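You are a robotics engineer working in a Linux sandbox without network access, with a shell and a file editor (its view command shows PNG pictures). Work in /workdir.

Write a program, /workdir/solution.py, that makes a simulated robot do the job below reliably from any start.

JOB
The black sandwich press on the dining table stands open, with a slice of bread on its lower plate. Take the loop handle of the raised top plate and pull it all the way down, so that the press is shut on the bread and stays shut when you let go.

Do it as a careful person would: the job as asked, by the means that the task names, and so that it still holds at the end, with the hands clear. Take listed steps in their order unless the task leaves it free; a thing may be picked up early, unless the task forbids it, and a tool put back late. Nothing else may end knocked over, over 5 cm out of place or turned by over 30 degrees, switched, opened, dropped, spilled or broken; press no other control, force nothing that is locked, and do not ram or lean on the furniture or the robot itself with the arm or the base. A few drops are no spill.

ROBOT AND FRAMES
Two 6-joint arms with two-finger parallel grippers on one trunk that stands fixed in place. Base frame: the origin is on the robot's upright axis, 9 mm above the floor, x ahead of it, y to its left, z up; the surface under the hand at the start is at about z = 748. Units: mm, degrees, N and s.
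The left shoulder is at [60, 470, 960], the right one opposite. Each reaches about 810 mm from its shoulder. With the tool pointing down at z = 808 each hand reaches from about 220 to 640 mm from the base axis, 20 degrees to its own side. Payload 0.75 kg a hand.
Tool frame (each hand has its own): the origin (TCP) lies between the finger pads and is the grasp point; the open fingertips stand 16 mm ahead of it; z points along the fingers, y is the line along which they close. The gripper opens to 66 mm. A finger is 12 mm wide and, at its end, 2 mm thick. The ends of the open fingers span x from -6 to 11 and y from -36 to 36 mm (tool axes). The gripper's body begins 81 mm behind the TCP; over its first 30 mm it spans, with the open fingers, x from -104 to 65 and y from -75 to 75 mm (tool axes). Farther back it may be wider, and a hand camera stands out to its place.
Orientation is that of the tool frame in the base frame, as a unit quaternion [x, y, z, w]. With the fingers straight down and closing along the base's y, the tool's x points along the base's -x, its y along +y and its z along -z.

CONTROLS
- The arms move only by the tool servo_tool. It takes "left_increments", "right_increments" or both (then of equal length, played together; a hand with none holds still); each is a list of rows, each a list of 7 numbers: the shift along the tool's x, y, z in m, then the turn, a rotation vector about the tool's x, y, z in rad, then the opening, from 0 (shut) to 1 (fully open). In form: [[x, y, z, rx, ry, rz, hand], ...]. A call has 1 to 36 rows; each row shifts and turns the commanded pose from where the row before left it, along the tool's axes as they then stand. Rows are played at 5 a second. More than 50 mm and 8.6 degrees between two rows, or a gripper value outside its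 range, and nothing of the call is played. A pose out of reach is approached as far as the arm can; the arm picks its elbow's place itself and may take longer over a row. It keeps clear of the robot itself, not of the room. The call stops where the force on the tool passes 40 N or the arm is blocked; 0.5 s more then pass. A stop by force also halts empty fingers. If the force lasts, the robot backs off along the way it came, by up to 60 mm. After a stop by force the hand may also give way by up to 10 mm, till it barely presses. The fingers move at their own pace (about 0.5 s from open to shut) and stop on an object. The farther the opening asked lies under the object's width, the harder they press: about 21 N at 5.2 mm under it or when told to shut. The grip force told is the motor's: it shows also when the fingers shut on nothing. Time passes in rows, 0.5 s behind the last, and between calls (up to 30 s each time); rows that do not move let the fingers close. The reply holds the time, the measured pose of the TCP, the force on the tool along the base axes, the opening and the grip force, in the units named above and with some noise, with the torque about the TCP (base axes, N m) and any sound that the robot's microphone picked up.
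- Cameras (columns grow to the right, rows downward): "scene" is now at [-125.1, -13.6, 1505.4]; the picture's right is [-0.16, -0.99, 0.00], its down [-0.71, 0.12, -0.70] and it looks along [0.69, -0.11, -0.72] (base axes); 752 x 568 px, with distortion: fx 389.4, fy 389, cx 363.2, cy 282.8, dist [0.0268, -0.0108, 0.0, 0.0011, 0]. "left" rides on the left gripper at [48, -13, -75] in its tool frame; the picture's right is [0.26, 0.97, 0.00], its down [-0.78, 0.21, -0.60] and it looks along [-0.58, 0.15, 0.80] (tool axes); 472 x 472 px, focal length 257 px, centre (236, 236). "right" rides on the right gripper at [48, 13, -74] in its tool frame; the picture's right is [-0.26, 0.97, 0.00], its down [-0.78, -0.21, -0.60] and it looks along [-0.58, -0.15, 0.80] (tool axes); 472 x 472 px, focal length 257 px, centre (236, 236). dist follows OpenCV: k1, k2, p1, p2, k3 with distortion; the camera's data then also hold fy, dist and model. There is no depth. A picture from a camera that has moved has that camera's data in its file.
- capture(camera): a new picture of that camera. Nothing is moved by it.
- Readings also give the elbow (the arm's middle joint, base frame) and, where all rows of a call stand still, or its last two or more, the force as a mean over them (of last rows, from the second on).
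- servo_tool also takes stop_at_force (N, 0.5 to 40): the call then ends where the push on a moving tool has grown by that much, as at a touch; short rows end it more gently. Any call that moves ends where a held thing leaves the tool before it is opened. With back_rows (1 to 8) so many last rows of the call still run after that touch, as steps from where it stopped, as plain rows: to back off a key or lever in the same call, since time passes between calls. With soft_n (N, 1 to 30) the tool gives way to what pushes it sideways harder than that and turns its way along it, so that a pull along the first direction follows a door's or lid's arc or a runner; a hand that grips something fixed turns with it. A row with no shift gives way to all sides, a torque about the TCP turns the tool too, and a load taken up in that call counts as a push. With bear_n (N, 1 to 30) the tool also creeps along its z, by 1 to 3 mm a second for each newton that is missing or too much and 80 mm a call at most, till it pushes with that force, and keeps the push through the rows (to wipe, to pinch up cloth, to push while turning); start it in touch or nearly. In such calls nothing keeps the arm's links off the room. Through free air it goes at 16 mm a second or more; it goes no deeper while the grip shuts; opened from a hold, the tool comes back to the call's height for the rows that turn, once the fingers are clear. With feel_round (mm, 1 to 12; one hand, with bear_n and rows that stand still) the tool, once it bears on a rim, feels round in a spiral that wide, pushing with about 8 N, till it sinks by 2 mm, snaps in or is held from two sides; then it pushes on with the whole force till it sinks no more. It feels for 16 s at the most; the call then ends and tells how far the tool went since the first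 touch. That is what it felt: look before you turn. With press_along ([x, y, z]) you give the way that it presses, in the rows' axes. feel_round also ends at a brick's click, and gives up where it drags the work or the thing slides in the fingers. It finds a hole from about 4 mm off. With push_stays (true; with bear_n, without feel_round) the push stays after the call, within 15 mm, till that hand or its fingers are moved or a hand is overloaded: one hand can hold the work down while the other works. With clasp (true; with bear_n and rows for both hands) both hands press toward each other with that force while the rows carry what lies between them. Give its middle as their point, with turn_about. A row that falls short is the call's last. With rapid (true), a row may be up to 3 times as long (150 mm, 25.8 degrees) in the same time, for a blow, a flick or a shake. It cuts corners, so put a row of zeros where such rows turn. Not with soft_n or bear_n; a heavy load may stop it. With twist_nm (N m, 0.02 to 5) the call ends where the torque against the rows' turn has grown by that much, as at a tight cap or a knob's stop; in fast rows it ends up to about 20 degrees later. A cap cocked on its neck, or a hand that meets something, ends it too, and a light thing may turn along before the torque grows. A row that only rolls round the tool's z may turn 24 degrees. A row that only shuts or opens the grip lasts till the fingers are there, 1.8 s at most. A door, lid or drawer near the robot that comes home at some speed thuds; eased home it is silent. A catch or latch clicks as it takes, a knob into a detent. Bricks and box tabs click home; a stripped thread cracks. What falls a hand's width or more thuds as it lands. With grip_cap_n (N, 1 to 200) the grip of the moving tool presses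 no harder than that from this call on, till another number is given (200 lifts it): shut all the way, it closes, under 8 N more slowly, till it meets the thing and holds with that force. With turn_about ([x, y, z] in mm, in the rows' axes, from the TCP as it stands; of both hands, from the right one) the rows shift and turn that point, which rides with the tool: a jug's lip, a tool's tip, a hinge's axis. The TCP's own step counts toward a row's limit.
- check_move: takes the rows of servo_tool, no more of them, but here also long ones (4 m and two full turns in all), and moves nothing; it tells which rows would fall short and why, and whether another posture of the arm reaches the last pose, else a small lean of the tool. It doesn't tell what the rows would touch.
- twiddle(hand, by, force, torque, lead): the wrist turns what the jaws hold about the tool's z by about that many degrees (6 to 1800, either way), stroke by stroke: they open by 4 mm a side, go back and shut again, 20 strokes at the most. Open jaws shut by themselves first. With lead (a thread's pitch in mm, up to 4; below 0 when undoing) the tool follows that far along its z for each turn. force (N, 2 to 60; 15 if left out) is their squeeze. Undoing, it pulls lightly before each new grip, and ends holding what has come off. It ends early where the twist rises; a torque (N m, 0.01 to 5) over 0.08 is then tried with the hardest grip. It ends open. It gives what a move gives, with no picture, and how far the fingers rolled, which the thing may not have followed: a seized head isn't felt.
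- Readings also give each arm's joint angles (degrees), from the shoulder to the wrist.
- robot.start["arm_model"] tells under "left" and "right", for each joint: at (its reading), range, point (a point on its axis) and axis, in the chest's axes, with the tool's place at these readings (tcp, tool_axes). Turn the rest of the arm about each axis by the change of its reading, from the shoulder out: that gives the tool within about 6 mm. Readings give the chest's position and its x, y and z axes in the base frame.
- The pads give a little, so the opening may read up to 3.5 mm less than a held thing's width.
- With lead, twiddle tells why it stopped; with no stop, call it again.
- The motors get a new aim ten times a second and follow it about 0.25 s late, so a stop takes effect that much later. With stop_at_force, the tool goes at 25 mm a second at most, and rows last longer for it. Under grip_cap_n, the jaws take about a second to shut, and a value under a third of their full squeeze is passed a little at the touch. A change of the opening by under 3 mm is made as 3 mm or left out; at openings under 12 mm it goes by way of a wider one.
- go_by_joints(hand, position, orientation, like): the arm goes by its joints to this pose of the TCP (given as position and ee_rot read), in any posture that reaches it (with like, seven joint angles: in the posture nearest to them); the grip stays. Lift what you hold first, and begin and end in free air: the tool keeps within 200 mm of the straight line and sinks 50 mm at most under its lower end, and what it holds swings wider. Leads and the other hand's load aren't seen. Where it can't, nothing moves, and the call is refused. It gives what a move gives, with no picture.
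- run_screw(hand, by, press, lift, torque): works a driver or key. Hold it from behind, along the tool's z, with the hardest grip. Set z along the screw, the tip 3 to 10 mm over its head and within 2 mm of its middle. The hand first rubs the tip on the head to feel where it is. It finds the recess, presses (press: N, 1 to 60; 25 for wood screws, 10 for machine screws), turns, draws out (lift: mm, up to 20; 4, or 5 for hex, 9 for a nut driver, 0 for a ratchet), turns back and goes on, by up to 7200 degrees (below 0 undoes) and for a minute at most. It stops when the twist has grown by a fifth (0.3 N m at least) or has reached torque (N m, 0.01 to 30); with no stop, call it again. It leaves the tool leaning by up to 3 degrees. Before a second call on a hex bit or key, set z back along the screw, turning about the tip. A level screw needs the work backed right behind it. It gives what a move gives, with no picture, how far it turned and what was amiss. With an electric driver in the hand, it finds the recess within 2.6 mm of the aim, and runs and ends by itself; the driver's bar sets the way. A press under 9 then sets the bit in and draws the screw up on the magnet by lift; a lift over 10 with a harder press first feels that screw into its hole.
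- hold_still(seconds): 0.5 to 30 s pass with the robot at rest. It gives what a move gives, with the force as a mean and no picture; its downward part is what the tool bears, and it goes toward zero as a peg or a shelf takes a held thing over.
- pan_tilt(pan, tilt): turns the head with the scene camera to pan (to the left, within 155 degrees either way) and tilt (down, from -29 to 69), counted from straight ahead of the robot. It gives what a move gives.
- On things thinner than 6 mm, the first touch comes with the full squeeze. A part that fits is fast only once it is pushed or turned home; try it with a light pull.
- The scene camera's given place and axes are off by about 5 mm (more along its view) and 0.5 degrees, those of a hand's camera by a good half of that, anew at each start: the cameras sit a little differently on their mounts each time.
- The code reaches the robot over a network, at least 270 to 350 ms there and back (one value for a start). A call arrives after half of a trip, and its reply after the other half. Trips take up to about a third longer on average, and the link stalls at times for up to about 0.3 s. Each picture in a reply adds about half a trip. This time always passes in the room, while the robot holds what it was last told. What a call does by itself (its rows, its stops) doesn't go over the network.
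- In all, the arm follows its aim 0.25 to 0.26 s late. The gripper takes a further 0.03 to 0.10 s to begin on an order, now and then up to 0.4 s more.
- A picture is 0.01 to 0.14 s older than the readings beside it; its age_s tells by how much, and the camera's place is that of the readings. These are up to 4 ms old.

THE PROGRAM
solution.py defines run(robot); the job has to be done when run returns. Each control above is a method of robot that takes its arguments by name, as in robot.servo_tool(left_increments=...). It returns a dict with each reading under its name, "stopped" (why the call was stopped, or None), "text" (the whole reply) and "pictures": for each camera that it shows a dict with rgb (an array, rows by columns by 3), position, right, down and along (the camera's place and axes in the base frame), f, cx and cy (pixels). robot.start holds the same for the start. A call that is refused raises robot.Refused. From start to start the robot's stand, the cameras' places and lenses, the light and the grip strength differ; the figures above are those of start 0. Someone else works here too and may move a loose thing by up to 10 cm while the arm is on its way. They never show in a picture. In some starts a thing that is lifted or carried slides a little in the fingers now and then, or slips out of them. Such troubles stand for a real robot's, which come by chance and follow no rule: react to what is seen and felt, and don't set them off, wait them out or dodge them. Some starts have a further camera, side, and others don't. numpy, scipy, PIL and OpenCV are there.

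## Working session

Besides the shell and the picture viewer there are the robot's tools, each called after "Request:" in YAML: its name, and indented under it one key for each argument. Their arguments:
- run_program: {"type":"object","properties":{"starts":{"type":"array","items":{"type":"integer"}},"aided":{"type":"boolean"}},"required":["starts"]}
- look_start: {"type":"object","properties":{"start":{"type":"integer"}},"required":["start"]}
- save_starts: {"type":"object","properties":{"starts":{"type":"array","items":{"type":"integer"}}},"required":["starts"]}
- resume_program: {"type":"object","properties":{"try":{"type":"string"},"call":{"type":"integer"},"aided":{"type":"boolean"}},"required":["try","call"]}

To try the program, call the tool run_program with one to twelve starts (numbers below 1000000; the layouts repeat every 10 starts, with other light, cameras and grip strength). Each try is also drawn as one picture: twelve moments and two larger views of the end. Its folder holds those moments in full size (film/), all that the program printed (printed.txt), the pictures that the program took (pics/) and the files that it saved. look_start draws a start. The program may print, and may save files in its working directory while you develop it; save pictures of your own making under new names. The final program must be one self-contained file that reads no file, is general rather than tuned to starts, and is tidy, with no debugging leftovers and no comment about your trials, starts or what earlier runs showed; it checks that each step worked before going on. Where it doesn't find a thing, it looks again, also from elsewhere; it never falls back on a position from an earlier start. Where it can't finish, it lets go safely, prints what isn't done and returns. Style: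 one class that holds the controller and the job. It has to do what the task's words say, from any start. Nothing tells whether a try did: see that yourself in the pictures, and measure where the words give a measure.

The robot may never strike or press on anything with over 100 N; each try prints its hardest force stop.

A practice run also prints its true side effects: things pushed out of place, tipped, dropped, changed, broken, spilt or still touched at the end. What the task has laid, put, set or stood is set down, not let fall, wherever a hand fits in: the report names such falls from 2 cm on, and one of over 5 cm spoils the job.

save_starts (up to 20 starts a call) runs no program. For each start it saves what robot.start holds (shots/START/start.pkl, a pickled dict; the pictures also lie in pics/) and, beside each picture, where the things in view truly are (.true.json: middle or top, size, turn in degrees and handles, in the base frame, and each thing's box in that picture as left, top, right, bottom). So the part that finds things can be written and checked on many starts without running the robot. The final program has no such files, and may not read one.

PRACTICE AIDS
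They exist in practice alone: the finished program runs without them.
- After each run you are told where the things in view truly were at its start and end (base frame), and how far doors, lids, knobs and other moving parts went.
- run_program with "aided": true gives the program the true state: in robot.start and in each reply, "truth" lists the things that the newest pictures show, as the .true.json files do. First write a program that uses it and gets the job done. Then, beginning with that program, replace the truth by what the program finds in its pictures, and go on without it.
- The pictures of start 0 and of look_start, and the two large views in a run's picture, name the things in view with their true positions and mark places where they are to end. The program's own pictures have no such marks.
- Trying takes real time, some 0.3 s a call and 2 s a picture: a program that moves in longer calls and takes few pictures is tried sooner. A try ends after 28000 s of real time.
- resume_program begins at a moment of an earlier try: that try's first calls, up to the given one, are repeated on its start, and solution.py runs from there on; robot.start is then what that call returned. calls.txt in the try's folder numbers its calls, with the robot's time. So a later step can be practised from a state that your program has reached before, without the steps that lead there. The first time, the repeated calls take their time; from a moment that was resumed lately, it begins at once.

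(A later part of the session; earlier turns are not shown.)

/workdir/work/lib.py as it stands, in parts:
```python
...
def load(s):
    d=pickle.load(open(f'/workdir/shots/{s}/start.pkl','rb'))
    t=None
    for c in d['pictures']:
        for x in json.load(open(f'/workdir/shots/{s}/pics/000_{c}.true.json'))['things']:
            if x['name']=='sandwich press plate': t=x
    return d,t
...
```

Request:
run_program:
  starts: [870,9871,18872,27873,36874,45875,54876,63877,72878,81879,990000,990011]

```text
start 870: the program ran to its end; ended at 50 s after 30 calls; force stops 0; side effects: none; picture: runs/018_start870/film.png
truly, at the start (base frame, mm): sandwich press plate middle [610.0, -83.0, 954.0], turned to 100.0 degrees (shut 0.0, open 100.0)
truly, at the end (base frame, mm): sandwich press plate middle [425.0, -66.0, 842.0], turned to 0.7 degrees (shut 0.0, open 100.0); sandwich press middle [448.0, -68.0, 781.0], turned -95.0 degrees
truly, parts that move: sandwich press plate turns from 0 (shut) to 100 (open) degrees: 100 at the start, -0 to 100 on the way, 0.7 at the end; sandwich press switch turns from -7 (shut) to 7 (open) degrees: -7 at the start, -7 to -7 on the way, -7 at the end
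Done: the press is shut and the hands are clear.

start 9871: the program ran to its end; ended at 46 s after 30 calls; force stops 0; side effects: none; picture: runs/018_start9871/film.png
truly, at the start (base frame, mm): sandwich press plate middle [633.0, -129.0, 954.0], turned to 100.0 degrees (shut 0.0, open 100.0)
truly, at the end (base frame, mm): sandwich press plate middle [444.0, -116.0, 843.0], turned to 0.7 degrees (shut 0.0, open 100.0); sandwich press switch middle [324.0, -220.0, 776.0], turned to -7.0 degrees (shut -7.0, open 7.0); sandwich press middle [467.0, -117.0, 782.0], turned -93.0 degrees
truly, parts that move: sandwich press plate turns from 0 (shut) to 100 (open) degrees: 100 at the start, -0 to 100 on the way, 0.7 at the end; sandwich press switch turns from -7 (shut) to 7 (open) degrees: -7 at the start, -7 to -7 on the way, -7 at the end
Done: the press is shut and the hands are clear.

start 18872: the program ran to its end; ended at 48 s after 30 calls; force stops 0; side effects: none; picture: runs/018_start18872/film.png
truly, at the start (base frame, mm): sandwich press plate middle [658.0, -152.0, 955.0], turned to 100.0 degrees (shut 0.0, open 100.0)
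truly, at the end (base frame, mm): sandwich press plate middle [469.0, -138.0, 844.0], turned to 0.7 degrees (shut 0.0, open 100.0); sandwich press middle [492.0, -139.0, 783.0], turned -93.0 degrees
truly, parts that move: sandwich press plate turns from 0 (shut) to 100 (open) degrees: 100 at the start, -0 to 100 on the way, 0.7 at the end; sandwich press switch turns from -7 (shut) to 7 (open) degrees: -7 at the start, -7 to -7 on the way, -7 at the end
Done: the press is shut and the hands are clear.

start 27873: the program ran to its end; ended at 52 s after 34 calls; force stops 0; side effects: none; picture: runs/018_start27873/film.png
truly, at the start (base frame, mm): sandwich press plate middle [613.0, -62.0, 963.0], turned to 100.0 degrees (shut 0.0, open 100.0); fruit bowl middle [540.0, 457.0, 941.0], turned -57.0 degrees
truly, at the end (base frame, mm): sandwich press plate middle [424.0, -55.0, 852.0], turned to 0.7 degrees (shut 0.0, open 100.0); sandwich press switch middle [308.0, -162.0, 785.0], turned to -7.0 degrees (shut -7.0, open 7.0); sandwich press middle [447.0, -56.0, 791.0], turned -91.0 degrees; fruit bowl middle [540.0, 457.0, 941.0], turned -57.0 degrees
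truly, parts that move: sandwich press plate turns from 0 (shut) to 100 (open) degrees: 100 at the start, 0 to 100 on the way, 0.7 at the end; sandwich press switch turns from -7 (shut) to 7 (open) degrees: -7 at the start, -7 to -7 on the way, -7 at the end
Done: the press is shut and the hands are clear.

start 36874: the program ran to its end; ended at 49 s after 32 calls; force stops 0; side effects: none; picture: runs/018_start36874/film.png
truly, at the start (base frame, mm): sandwich press plate middle [696.0, 596.0, 968.0], turned to 100.0 degrees (shut 0.0, open 100.0); sandwich press switch middle [405.0, 463.0, 790.0], turned to -7.0 degrees (shut -7.0, open 7.0); slice of bread middle [516.0, 582.0, 827.0]; thick envelope middle [298.0, -810.0, 885.0], turned 85.0 degrees; thick envelope middle [300.0, -807.0, 877.0], turned 96.0 degrees; thick envelope middle [293.0, -797.0, 861.0], turned 99.0 degrees; sandwich press middle [534.0, 583.0, 795.0], turned -86.0 degrees; thick envelope middle [294.0, -807.0, 865.0], turned 105.0 degrees; thick envelope middle [300.0, -822.0, 881.0], turned 86.0 degrees; thick envelope middle [312.0, -812.0, 869.0], turned 84.0 degrees
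truly, at the end (base frame, mm): sandwich press plate middle [508.0, 581.0, 857.0], turned to 0.7 degrees (shut 0.0, open 100.0); sandwich press middle [531.0, 583.0, 795.0], turned -86.0 degrees; thick envelope middle [298.0, -810.0, 885.0], turned 85.0 degrees; thick envelope middle [300.0, -807.0, 877.0], turned 96.0 degrees; thick envelope middle [293.0, -797.0, 861.0], turned 99.0 degrees; thick envelope middle [294.0, -807.0, 865.0], turned 105.0 degrees; thick envelope middle [300.0, -822.0, 881.0], turned 86.0 degrees; thick envelope middle [312.0, -812.0, 869.0], turned 84.0 degrees
truly, parts that move: sandwich press plate turns from 0 (shut) to 100 (open) degrees: 100 at the start, -0 to 100 on the way, 0.7 at the end; sandwich press switch turns from -7 (shut) to 7 (open) degrees: -7 at the start, -7 to -7 on the way, -7 at the end
Done: the press is shut and the hands are clear.

start 45875: the program ran to its end; ended at 50 s after 33 calls; force stops 0; side effects: none; picture: runs/018_start45875/film.png
truly, at the start (base frame, mm): sandwich press plate middle [601.0, -549.0, 962.0], turned to 100.0 degrees (shut 0.0, open 100.0); sandwich press switch middle [319.0, -399.0, 784.0], turned to -7.0 degrees (shut -7.0, open 7.0); slice of bread middle [480.0, -414.0, 821.0]; sandwich press middle [492.0, -428.0, 790.0], turned -138.0 degrees
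truly, at the end (base frame, mm): sandwich press plate middle [476.0, -409.0, 851.0], turned to 0.7 degrees (shut 0.0, open 100.0); sandwich press switch middle [318.0, -397.0, 784.0], turned to -7.0 degrees (shut -7.0, open 7.0); sandwich press middle [491.0, -426.0, 790.0], turned -138.0 degrees
truly, parts that move: sandwich press plate turns from 0 (shut) to 100 (open) degrees: 100 at the start, -0 to 100 on the way, 0.7 at the end; sandwich press switch turns from -7 (shut) to 7 (open) degrees: -7 at the start, -7 to -7 on the way, -7 at the end
Done: the press is shut and the hands are clear.

start 54876: the program ran to its end; ended at 46 s after 31 calls; force stops 0; side effects: none; picture: runs/018_start54876/film.png
truly, at the start (base frame, mm): sandwich press plate middle [686.0, 195.0, 955.0], turned to 100.0 degrees (shut 0.0, open 100.0)
truly, at the end (base frame, mm): sandwich press plate middle [498.0, 190.0, 844.0], turned to 0.7 degrees (shut 0.0, open 100.0); sandwich press switch middle [386.0, 77.0, 777.0], turned to -7.0 degrees (shut -7.0, open 7.0); sandwich press middle [521.0, 190.0, 782.0], turned -89.0 degrees
truly, parts that move: sandwich press plate turns from 0 (shut) to 100 (open) degrees: 100 at the start, -0 to 100 on the way, 0.7 at the end; sandwich press switch turns from -7 (shut) to 7 (open) degrees: -7 at the start, -7 to -7 on the way, -7 at the end
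Done: the press is shut and the hands are clear.

start 63877: the program ran to its end; ended at 50 s after 33 calls; force stops 0; side effects: none; picture: runs/018_start63877/film.png
truly, at the start (base frame, mm): sandwich press plate middle [608.0, -130.0, 966.0], turned to 81.7 degrees (shut 0.0, open 100.0); sandwich press switch middle [356.0, -247.0, 780.0], turned to -7.0 degrees (shut -7.0, open 7.0); fruit bowl middle [544.0, 383.0, 935.0], turned -53.0 degrees
truly, at the end (base frame, mm): sandwich press plate middle [465.0, -136.0, 847.0], turned to 0.7 degrees (shut 0.0, open 100.0); sandwich press switch middle [356.0, -251.0, 780.0], turned to -7.0 degrees (shut -7.0, open 7.0); sandwich press middle [488.0, -135.0, 786.0], turned -87.0 degrees; fruit bowl middle [544.0, 383.0, 935.0], turned -53.0 degrees
truly, parts that move: sandwich press plate turns from 0 (shut) to 100 (open) degrees: 81.7 at the start, -0 to 82.2 on the way, 0.7 at the end; sandwich press switch turns from -7 (shut) to 7 (open) degrees: -7 at the start, -7 to -7 on the way, -7 at the end
Done: the press is shut and the hands are clear.

start 72878: the program ran to its end; ended at 52 s after 32 calls; force stops 0; side effects: none; picture: runs/018_start72878/film.png
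truly, at the start (base frame, mm): sandwich press plate middle [623.0, -891.0, 971.0], turned to 100.0 degrees (shut 0.0, open 100.0); sandwich press switch middle [323.0, -781.0, 793.0], turned to -7.0 degrees (shut -7.0, open 7.0)
truly, at the end (base frame, mm): sandwich press plate middle [479.0, -766.0, 860.0], turned to 0.7 degrees (shut 0.0, open 100.0); sandwich press switch middle [321.0, -772.0, 793.0], turned to -7.0 degrees (shut -7.0, open 7.0); sandwich press middle [496.0, -781.0, 799.0], turned -132.0 degrees
truly, parts that move: sandwich press plate turns from 0 (shut) to 100 (open) degrees: 100 at the start, -0 to 100 on the way, 0.7 at the end; sandwich press switch turns from -7 (shut) to 7 (open) degrees: -7 at the start, -7 to -7 on the way, -7 at the end
Done: the press is shut and the hands are clear.

start 81879: the program ran to its end; ended at 52 s after 34 calls; force stops 0; side effects: none; picture: runs/018_start81879/film.png
truly, at the start (base frame, mm): sandwich press plate middle [635.0, 182.0, 955.0], turned to 100.0 degrees (shut 0.0, open 100.0)
truly, at the end (base frame, mm): sandwich press plate middle [446.0, 165.0, 844.0], turned to 0.7 degrees (shut 0.0, open 100.0); sandwich press middle [469.0, 166.0, 783.0], turned -86.0 degrees
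truly, parts that move: sandwich press plate turns from 0 (shut) to 100 (open) degrees: 100 at the start, -0 to 100 on the way, 0.7 at the end; sandwich press switch turns from -7 (shut) to 7 (open) degrees: -7 at the start, -7 to -7 on the way, -7 at the end
Done: the press is shut and the hands are clear.

start 990000: the program ran to its end; ended at 48 s after 32 calls; force stops 0; side effects: none; picture: runs/018_start990000/film.png
truly, at the start (base frame, mm): sandwich press plate middle [610.0, -83.0, 954.0], turned to 100.0 degrees (shut 0.0, open 100.0)
truly, at the end (base frame, mm): sandwich press plate middle [424.0, -65.0, 842.0], turned to 0.7 degrees (shut 0.0, open 100.0); sandwich press switch middle [300.0, -164.0, 775.0], turned to -7.0 degrees (shut -7.0, open 7.0); sandwich press middle [447.0, -67.0, 781.0], turned -95.0 degrees
truly, parts that move: sandwich press plate turns from 0 (shut) to 100 (open) degrees: 100 at the start, 0 to 100 on the way, 0.7 at the end; sandwich press switch turns from -7 (shut) to 7 (open) degrees: -7 at the start, -7 to -7 on the way, -7 at the end
Done: the press is shut and the hands are clear.

start 990011: the program ran to its end; ended at 51 s after 37 calls; force stops 0; side effects: none; picture: runs/018_start990011/film.png
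truly, at the start (base frame, mm): sandwich press plate middle [633.0, -129.0, 954.0], turned to 100.0 degrees (shut 0.0, open 100.0)
truly, at the end (base frame, mm): sandwich press plate middle [444.0, -116.0, 843.0], turned to 0.7 degrees (shut 0.0, open 100.0); sandwich press switch middle [324.0, -220.0, 776.0], turned to -7.0 degrees (shut -7.0, open 7.0); sandwich press middle [467.0, -117.0, 782.0], turned -93.0 degrees
truly, parts that move: sandwich press plate turns from 0 (shut) to 100 (open) degrees: 100 at the start, -0 to 100 on the way, 0.7 at the end; sandwich press switch turns from -7 (shut) to 7 (open) degrees: -7 at the start, -7 to -7 on the way, -7 at the end
Setback: the lid does not look shut.
Done: the press is shut and the hands are clear.
```

Request:
run_program:
  starts: [123450,234561,345672,456783,567894,678905,789016,890127,901238,12349,500002,500006]

```text
start 123450: the program ran to its end; ended at 50 s after 31 calls; force stops 0; side effects: none; picture: runs/019_start123450/film.png
truly, at the start (base frame, mm): sandwich press plate middle [610.0, -83.0, 954.0], turned to 100.0 degrees (shut 0.0, open 100.0)
truly, at the end (base frame, mm): sandwich press plate middle [423.0, -63.0, 843.0], turned to 0.8 degrees (shut 0.0, open 100.0); sandwich press middle [446.0, -66.0, 781.0], turned -97.0 degrees
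truly, parts that move: sandwich press plate turns from 0 (shut) to 100 (open) degrees: 100 at the start, 0.3 to 100 on the way, 0.8 at the end; sandwich press switch turns from -7 (shut) to 7 (open) degrees: -7 at the start, -7 to -7 on the way, -7 at the end
Done: the press is shut and the hands are clear.

start 234561: the program ran to its end; ended at 46 s after 30 calls; force stops 0; side effects: none; picture: runs/019_start234561/film.png
truly, at the start (base frame, mm): sandwich press plate middle [633.0, -129.0, 954.0], turned to 100.0 degrees (shut 0.0, open 100.0)
truly, at the end (base frame, mm): sandwich press plate middle [447.0, -114.0, 843.0], turned to 0.7 degrees (shut 0.0, open 100.0); sandwich press switch middle [325.0, -215.0, 776.0], turned to -7.0 degrees (shut -7.0, open 7.0); sandwich press middle [470.0, -116.0, 782.0], turned -94.0 degrees
truly, parts that move: sandwich press plate turns from 0 (shut) to 100 (open) degrees: 100 at the start, -0 to 100 on the way, 0.7 at the end; sandwich press switch turns from -7 (shut) to 7 (open) degrees: -7 at the start, -7 to -7 on the way, -7 at the end
Done: the press is shut and the hands are clear.

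start 345672: the program ran to its end; ended at 47 s after 30 calls; force stops 0; side effects: none; picture: runs/019_start345672/film.png
truly, at the start (base frame, mm): sandwich press plate middle [658.0, -152.0, 955.0], turned to 100.0 degrees (shut 0.0, open 100.0)
truly, at the end (base frame, mm): sandwich press plate middle [469.0, -137.0, 844.0], turned to 0.7 degrees (shut 0.0, open 100.0); sandwich press middle [492.0, -138.0, 783.0], turned -94.0 degrees
truly, parts that move: sandwich press plate turns from 0 (shut) to 100 (open) degrees: 100 at the start, -0 to 100 on the way, 0.7 at the end; sandwich press switch turns from -7 (shut) to 7 (open) degrees: -7 at the start, -7 to -7 on the way, -7 at the end
Done: the press is shut and the hands are clear.

start 456783: the program ran to its end; ended at 48 s after 32 calls; force stops 0; side effects: none; picture: runs/019_start456783/film.png
truly, at the start (base frame, mm): sandwich press plate middle [613.0, -62.0, 963.0], turned to 100.0 degrees (shut 0.0, open 100.0); fruit bowl middle [540.0, 457.0, 941.0], turned -57.0 degrees
truly, at the end (base frame, mm): sandwich press plate middle [425.0, -55.0, 852.0], turned to 0.7 degrees (shut 0.0, open 100.0); sandwich press switch middle [308.0, -162.0, 785.0], turned to -7.0 degrees (shut -7.0, open 7.0); sandwich press middle [447.0, -56.0, 791.0], turned -91.0 degrees; fruit bowl middle [540.0, 457.0, 941.0], turned -57.0 degrees
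truly, parts that move: sandwich press plate turns from 0 (shut) to 100 (open) degrees: 100 at the start, 0 to 100 on the way, 0.7 at the end; sandwich press switch turns from -7 (shut) to 7 (open) degrees: -7 at the start, -7 to -7 on the way, -7 at the end
Done: the press is shut and the hands are clear.

start 567894: the program ran to its end; ended at 49 s after 32 calls; force stops 0; side effects: none; picture: runs/019_start567894/film.png
truly, at the start (base frame, mm): sandwich press plate middle [696.0, 596.0, 968.0], turned to 100.0 degrees (shut 0.0, open 100.0); sandwich press switch middle [405.0, 463.0, 790.0], turned to -7.0 degrees (shut -7.0, open 7.0); slice of bread middle [516.0, 582.0, 827.0]; thick envelope middle [298.0, -810.0, 885.0], turned 85.0 degrees; thick envelope middle [300.0, -807.0, 877.0], turned 96.0 degrees; thick envelope middle [293.0, -797.0, 861.0], turned 99.0 degrees; sandwich press middle [534.0, 583.0, 795.0], turned -86.0 degrees; thick envelope middle [294.0, -807.0, 865.0], turned 105.0 degrees; thick envelope middle [300.0, -822.0, 881.0], turned 86.0 degrees; thick envelope middle [312.0, -812.0, 869.0], turned 84.0 degrees
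truly, at the end (base frame, mm): sandwich press plate middle [511.0, 581.0, 857.0], turned to 0.7 degrees (shut 0.0, open 100.0); sandwich press switch middle [406.0, 462.0, 790.0], turned to -7.0 degrees (shut -7.0, open 7.0); sandwich press middle [533.0, 583.0, 795.0], turned -85.0 degrees; thick envelope middle [298.0, -810.0, 885.0], turned 85.0 degrees; thick envelope middle [300.0, -807.0, 877.0], turned 96.0 degrees; thick envelope middle [293.0, -797.0, 861.0], turned 99.0 degrees; thick envelope middle [294.0, -807.0, 865.0], turned 105.0 degrees; thick envelope middle [300.0, -822.0, 881.0], turned 86.0 degrees; thick envelope middle [312.0, -812.0, 869.0], turned 84.0 degrees
truly, parts that move: sandwich press plate turns from 0 (shut) to 100 (open) degrees: 100 at the start, -0 to 100 on the way, 0.7 at the end; sandwich press switch turns from -7 (shut) to 7 (open) degrees: -7 at the start, -7 to -7 on the way, -7 at the end
Done: the press is shut and the hands are clear.

start 678905: the program ran to its end; ended at 50 s after 33 calls; force stops 0; side effects: none; picture: runs/019_start678905/film.png
truly, at the start (base frame, mm): sandwich press plate middle [601.0, -549.0, 962.0], turned to 100.0 degrees (shut 0.0, open 100.0); sandwich press switch middle [319.0, -399.0, 784.0], turned to -7.0 degrees (shut -7.0, open 7.0); slice of bread middle [480.0, -414.0, 821.0]; sandwich press middle [492.0, -428.0, 790.0], turned -138.0 degrees
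truly, at the end (base frame, mm): sandwich press plate middle [476.0, -407.0, 851.0], turned to 0.7 degrees (shut 0.0, open 100.0); sandwich press middle [491.0, -424.0, 790.0], turned -139.0 degrees
truly, parts that move: sandwich press plate turns from 0 (shut) to 100 (open) degrees: 100 at the start, -0 to 100 on the way, 0.7 at the end; sandwich press switch turns from -7 (shut) to 7 (open) degrees: -7 at the start, -7 to -7 on the way, -7 at the end
Done: the press is shut and the hands are clear.

start 789016: the program ran to its end; ended at 49 s after 32 calls; force stops 0; side effects: none; picture: runs/019_start789016/film.png
truly, at the start (base frame, mm): sandwich press plate middle [686.0, 195.0, 955.0], turned to 100.0 degrees (shut 0.0, open 100.0)
truly, at the end (base frame, mm): sandwich press plate middle [498.0, 188.0, 844.0], turned to 0.8 degrees (shut 0.0, open 100.0); sandwich press middle [521.0, 189.0, 782.0], turned -88.0 degrees
truly, parts that move: sandwich press plate turns from 0 (shut) to 100 (open) degrees: 100 at the start, 0.1 to 100 on the way, 0.8 at the end; sandwich press switch turns from -7 (shut) to 7 (open) degrees: -7 at the start, -7 to -7 on the way, -7 at the end
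Done: the press is shut and the hands are clear.

start 890127: the program ran to its end; ended at 45 s after 32 calls; force stops 0; side effects: none; picture: runs/019_start890127/film.png
truly, at the start (base frame, mm): sandwich press plate middle [608.0, -130.0, 966.0], turned to 81.7 degrees (shut 0.0, open 100.0); sandwich press switch middle [356.0, -247.0, 780.0], turned to -7.0 degrees (shut -7.0, open 7.0); fruit bowl middle [544.0, 383.0, 935.0], turned -53.0 degrees
truly, at the end (base frame, mm): sandwich press plate middle [466.0, -135.0, 847.0], turned to 0.7 degrees (shut 0.0, open 100.0); sandwich press switch middle [356.0, -250.0, 780.0], turned to -7.0 degrees (shut -7.0, open 7.0); sandwich press middle [488.0, -134.0, 786.0], turned -88.0 degrees; fruit bowl middle [544.0, 383.0, 935.0], turned -53.0 degrees
truly, parts that move: sandwich press plate turns from 0 (shut) to 100 (open) degrees: 81.7 at the start, 0.1 to 82 on the way, 0.7 at the end; sandwich press switch turns from -7 (shut) to 7 (open) degrees: -7 at the start, -7 to -7 on the way, -7 at the end
Done: the press is shut and the hands are clear.

start 901238: the program ran to its end; ended at 50 s after 33 calls; force stops 0; side effects: none; picture: runs/019_start901238/film.png
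truly, at the start (base frame, mm): sandwich press plate middle [623.0, -891.0, 971.0], turned to 100.0 degrees (shut 0.0, open 100.0); sandwich press switch middle [323.0, -781.0, 793.0], turned to -7.0 degrees (shut -7.0, open 7.0)
truly, at the end (base frame, mm): sandwich press plate middle [479.0, -765.0, 860.0], turned to 0.7 degrees (shut 0.0, open 100.0); sandwich press switch middle [321.0, -769.0, 793.0], turned to -7.0 degrees (shut -7.0, open 7.0); sandwich press middle [496.0, -780.0, 799.0], turned -132.0 degrees
truly, parts that move: sandwich press plate turns from 0 (shut) to 100 (open) degrees: 100 at the start, -0 to 100 on the way, 0.7 at the end; sandwich press switch turns from -7 (shut) to 7 (open) degrees: -7 at the start, -7 to -7 on the way, -7 at the end
Done: the press is shut and the hands are clear.

start 12349: the program ran to its end; ended at 50 s after 34 calls; force stops 0; side effects: none; picture: runs/019_start12349/film.png
truly, at the start (base frame, mm): sandwich press plate middle [635.0, 182.0, 955.0], turned to 100.0 degrees (shut 0.0, open 100.0)
truly, at the end (base frame, mm): sandwich press plate middle [449.0, 163.0, 844.0], turned to 0.7 degrees (shut 0.0, open 100.0); sandwich press switch middle [346.0, 43.0, 777.0], turned to -7.0 degrees (shut -7.0, open 7.0); sandwich press middle [472.0, 165.0, 783.0], turned -85.0 degrees
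truly, parts that move: sandwich press plate turns from 0 (shut) to 100 (open) degrees: 100 at the start, -0 to 100 on the way, 0.7 at the end; sandwich press switch turns from -7 (shut) to 7 (open) degrees: -7 at the start, -7 to -7 on the way, -7 at the end
Done: the press is shut and the hands are clear.

start 500002: the program ran to its end; ended at 49 s after 34 calls; force stops 0; side effects: none; picture: runs/019_start500002/film.png
truly, at the start (base frame, mm): sandwich press plate middle [658.0, -152.0, 955.0], turned to 100.0 degrees (shut 0.0, open 100.0)
truly, at the end (base frame, mm): sandwich press plate middle [471.0, -136.0, 844.0], turned to 0.6 degrees (shut 0.0, open 100.0); sandwich press switch middle [348.0, -237.0, 777.0], turned to -7.0 degrees (shut -7.0, open 7.0); sandwich press middle [493.0, -137.0, 783.0], turned -94.0 degrees
truly, parts that move: sandwich press plate turns from 0 (shut) to 100 (open) degrees: 100 at the start, -0 to 100 on the way, 0.6 at the end; sandwich press switch turns from -7 (shut) to 7 (open) degrees: -7 at the start, -7 to -7 on the way, -7 at the end
Done: the press is shut and the hands are clear.

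start 500006: the program ran to its end; ended at 52 s after 33 calls; force stops 0; side effects: none; picture: runs/019_start500006/film.png
truly, at the start (base frame, mm): sandwich press plate middle [686.0, 195.0, 955.0], turned to 100.0 degrees (shut 0.0, open 100.0)
truly, at the end (base frame, mm): sandwich press plate middle [498.0, 189.0, 844.0], turned to 0.7 degrees (shut 0.0, open 100.0); sandwich press middle [521.0, 190.0, 782.0], turned -89.0 degrees
truly, parts that move: sandwich press plate turns from 0 (shut) to 100 (open) degrees: 100 at the start, 0 to 100 on the way, 0.7 at the end; sandwich press switch turns from -7 (shut) to 7 (open) degrees: -7 at the start, -7 to -7 on the way, -7 at the end
Done: the press is shut and the hands are clear.
```

View /workdir/runs/018_start990011/film.png

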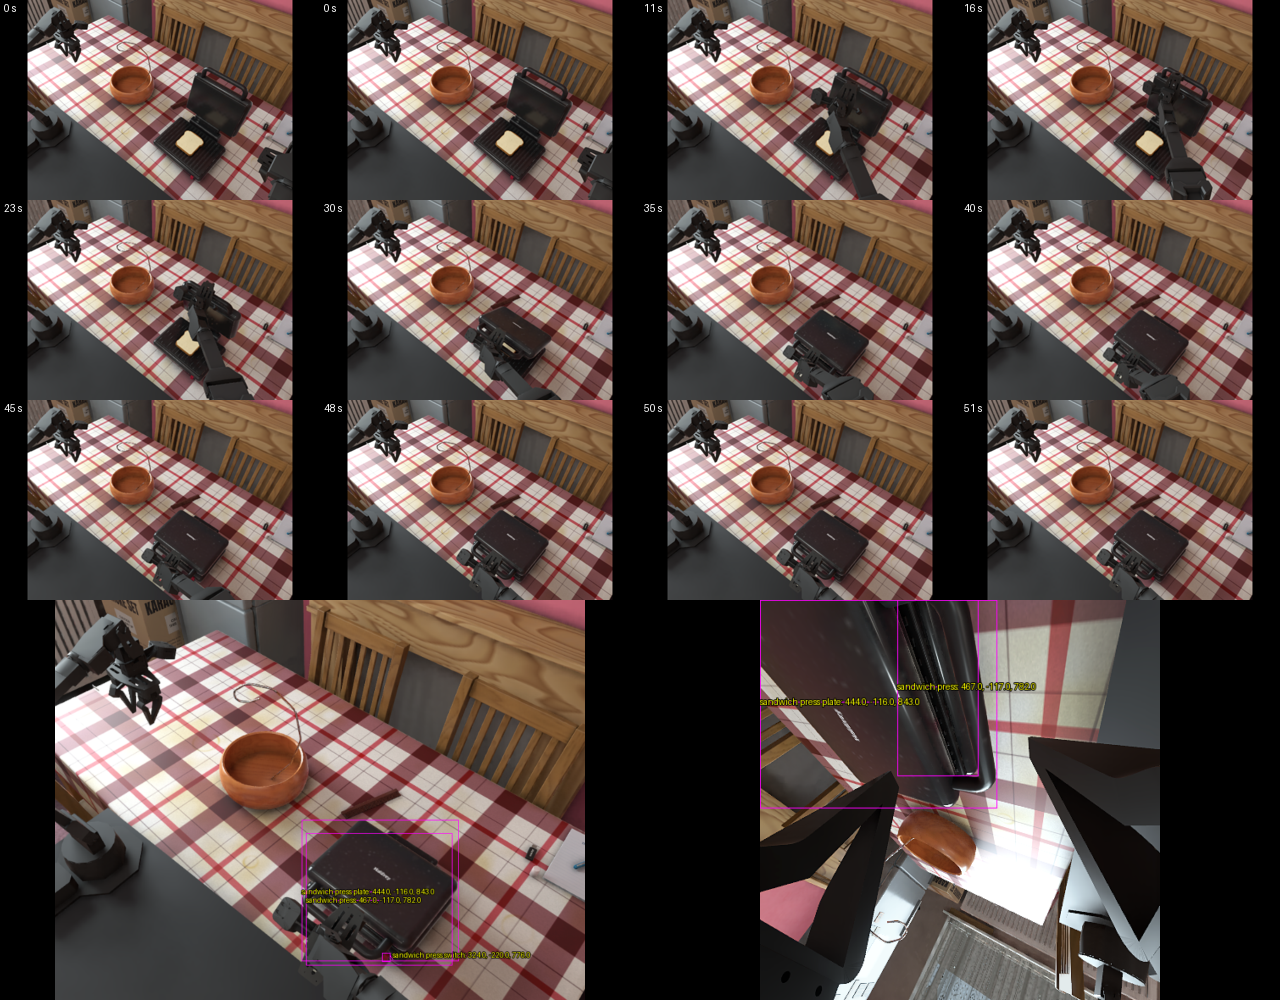

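```bash
cd /workdir; md5sum solution.py runs/019_start500006/solution.py; python3 - <<'E'
import glob,json
seen={}
def walk(o):
    if isinstance(o,dict):
        if o.get('name')=='sandwich press': yield o
        for k,v in o.items():
            if k=='sandwich press': yield v
            else: yield from walk(v)
    elif isinstance(o,list):
        for v in o: yield from walk(v)
for f in glob.glob('shots/*/**/*.true.json',recursive=True):
    for o in walk(json.load(open(f))): seen.setdefault(int(f.split('/')[1])%10,o)
for k in sorted(seen): print(k,str(seen[k])[:170])
E
```

```text
985a1076acdd6a02a3d9a56e0885feca  solution.py
985a1076acdd6a02a3d9a56e0885feca  runs/019_start500006/solution.py
4 {'name': 'sandwich press', 'centre': [534.0, 583.0, 795.0], 'size': [300.0, 263.0, 67.0], 'yaw': -86.0, 'tilt': 0, 'foot_top_z': [762.0, 829.0], 'box': [181, 311, 324, 42
5 {'name': 'sandwich press', 'centre': [492.0, -428.0, 790.0], 'size': [300.0, 263.0, 67.0], 'yaw': -138.0, 'tilt': 0, 'foot_top_z': [756.0, 823.0], 'box': [442, 279, 589, 
```

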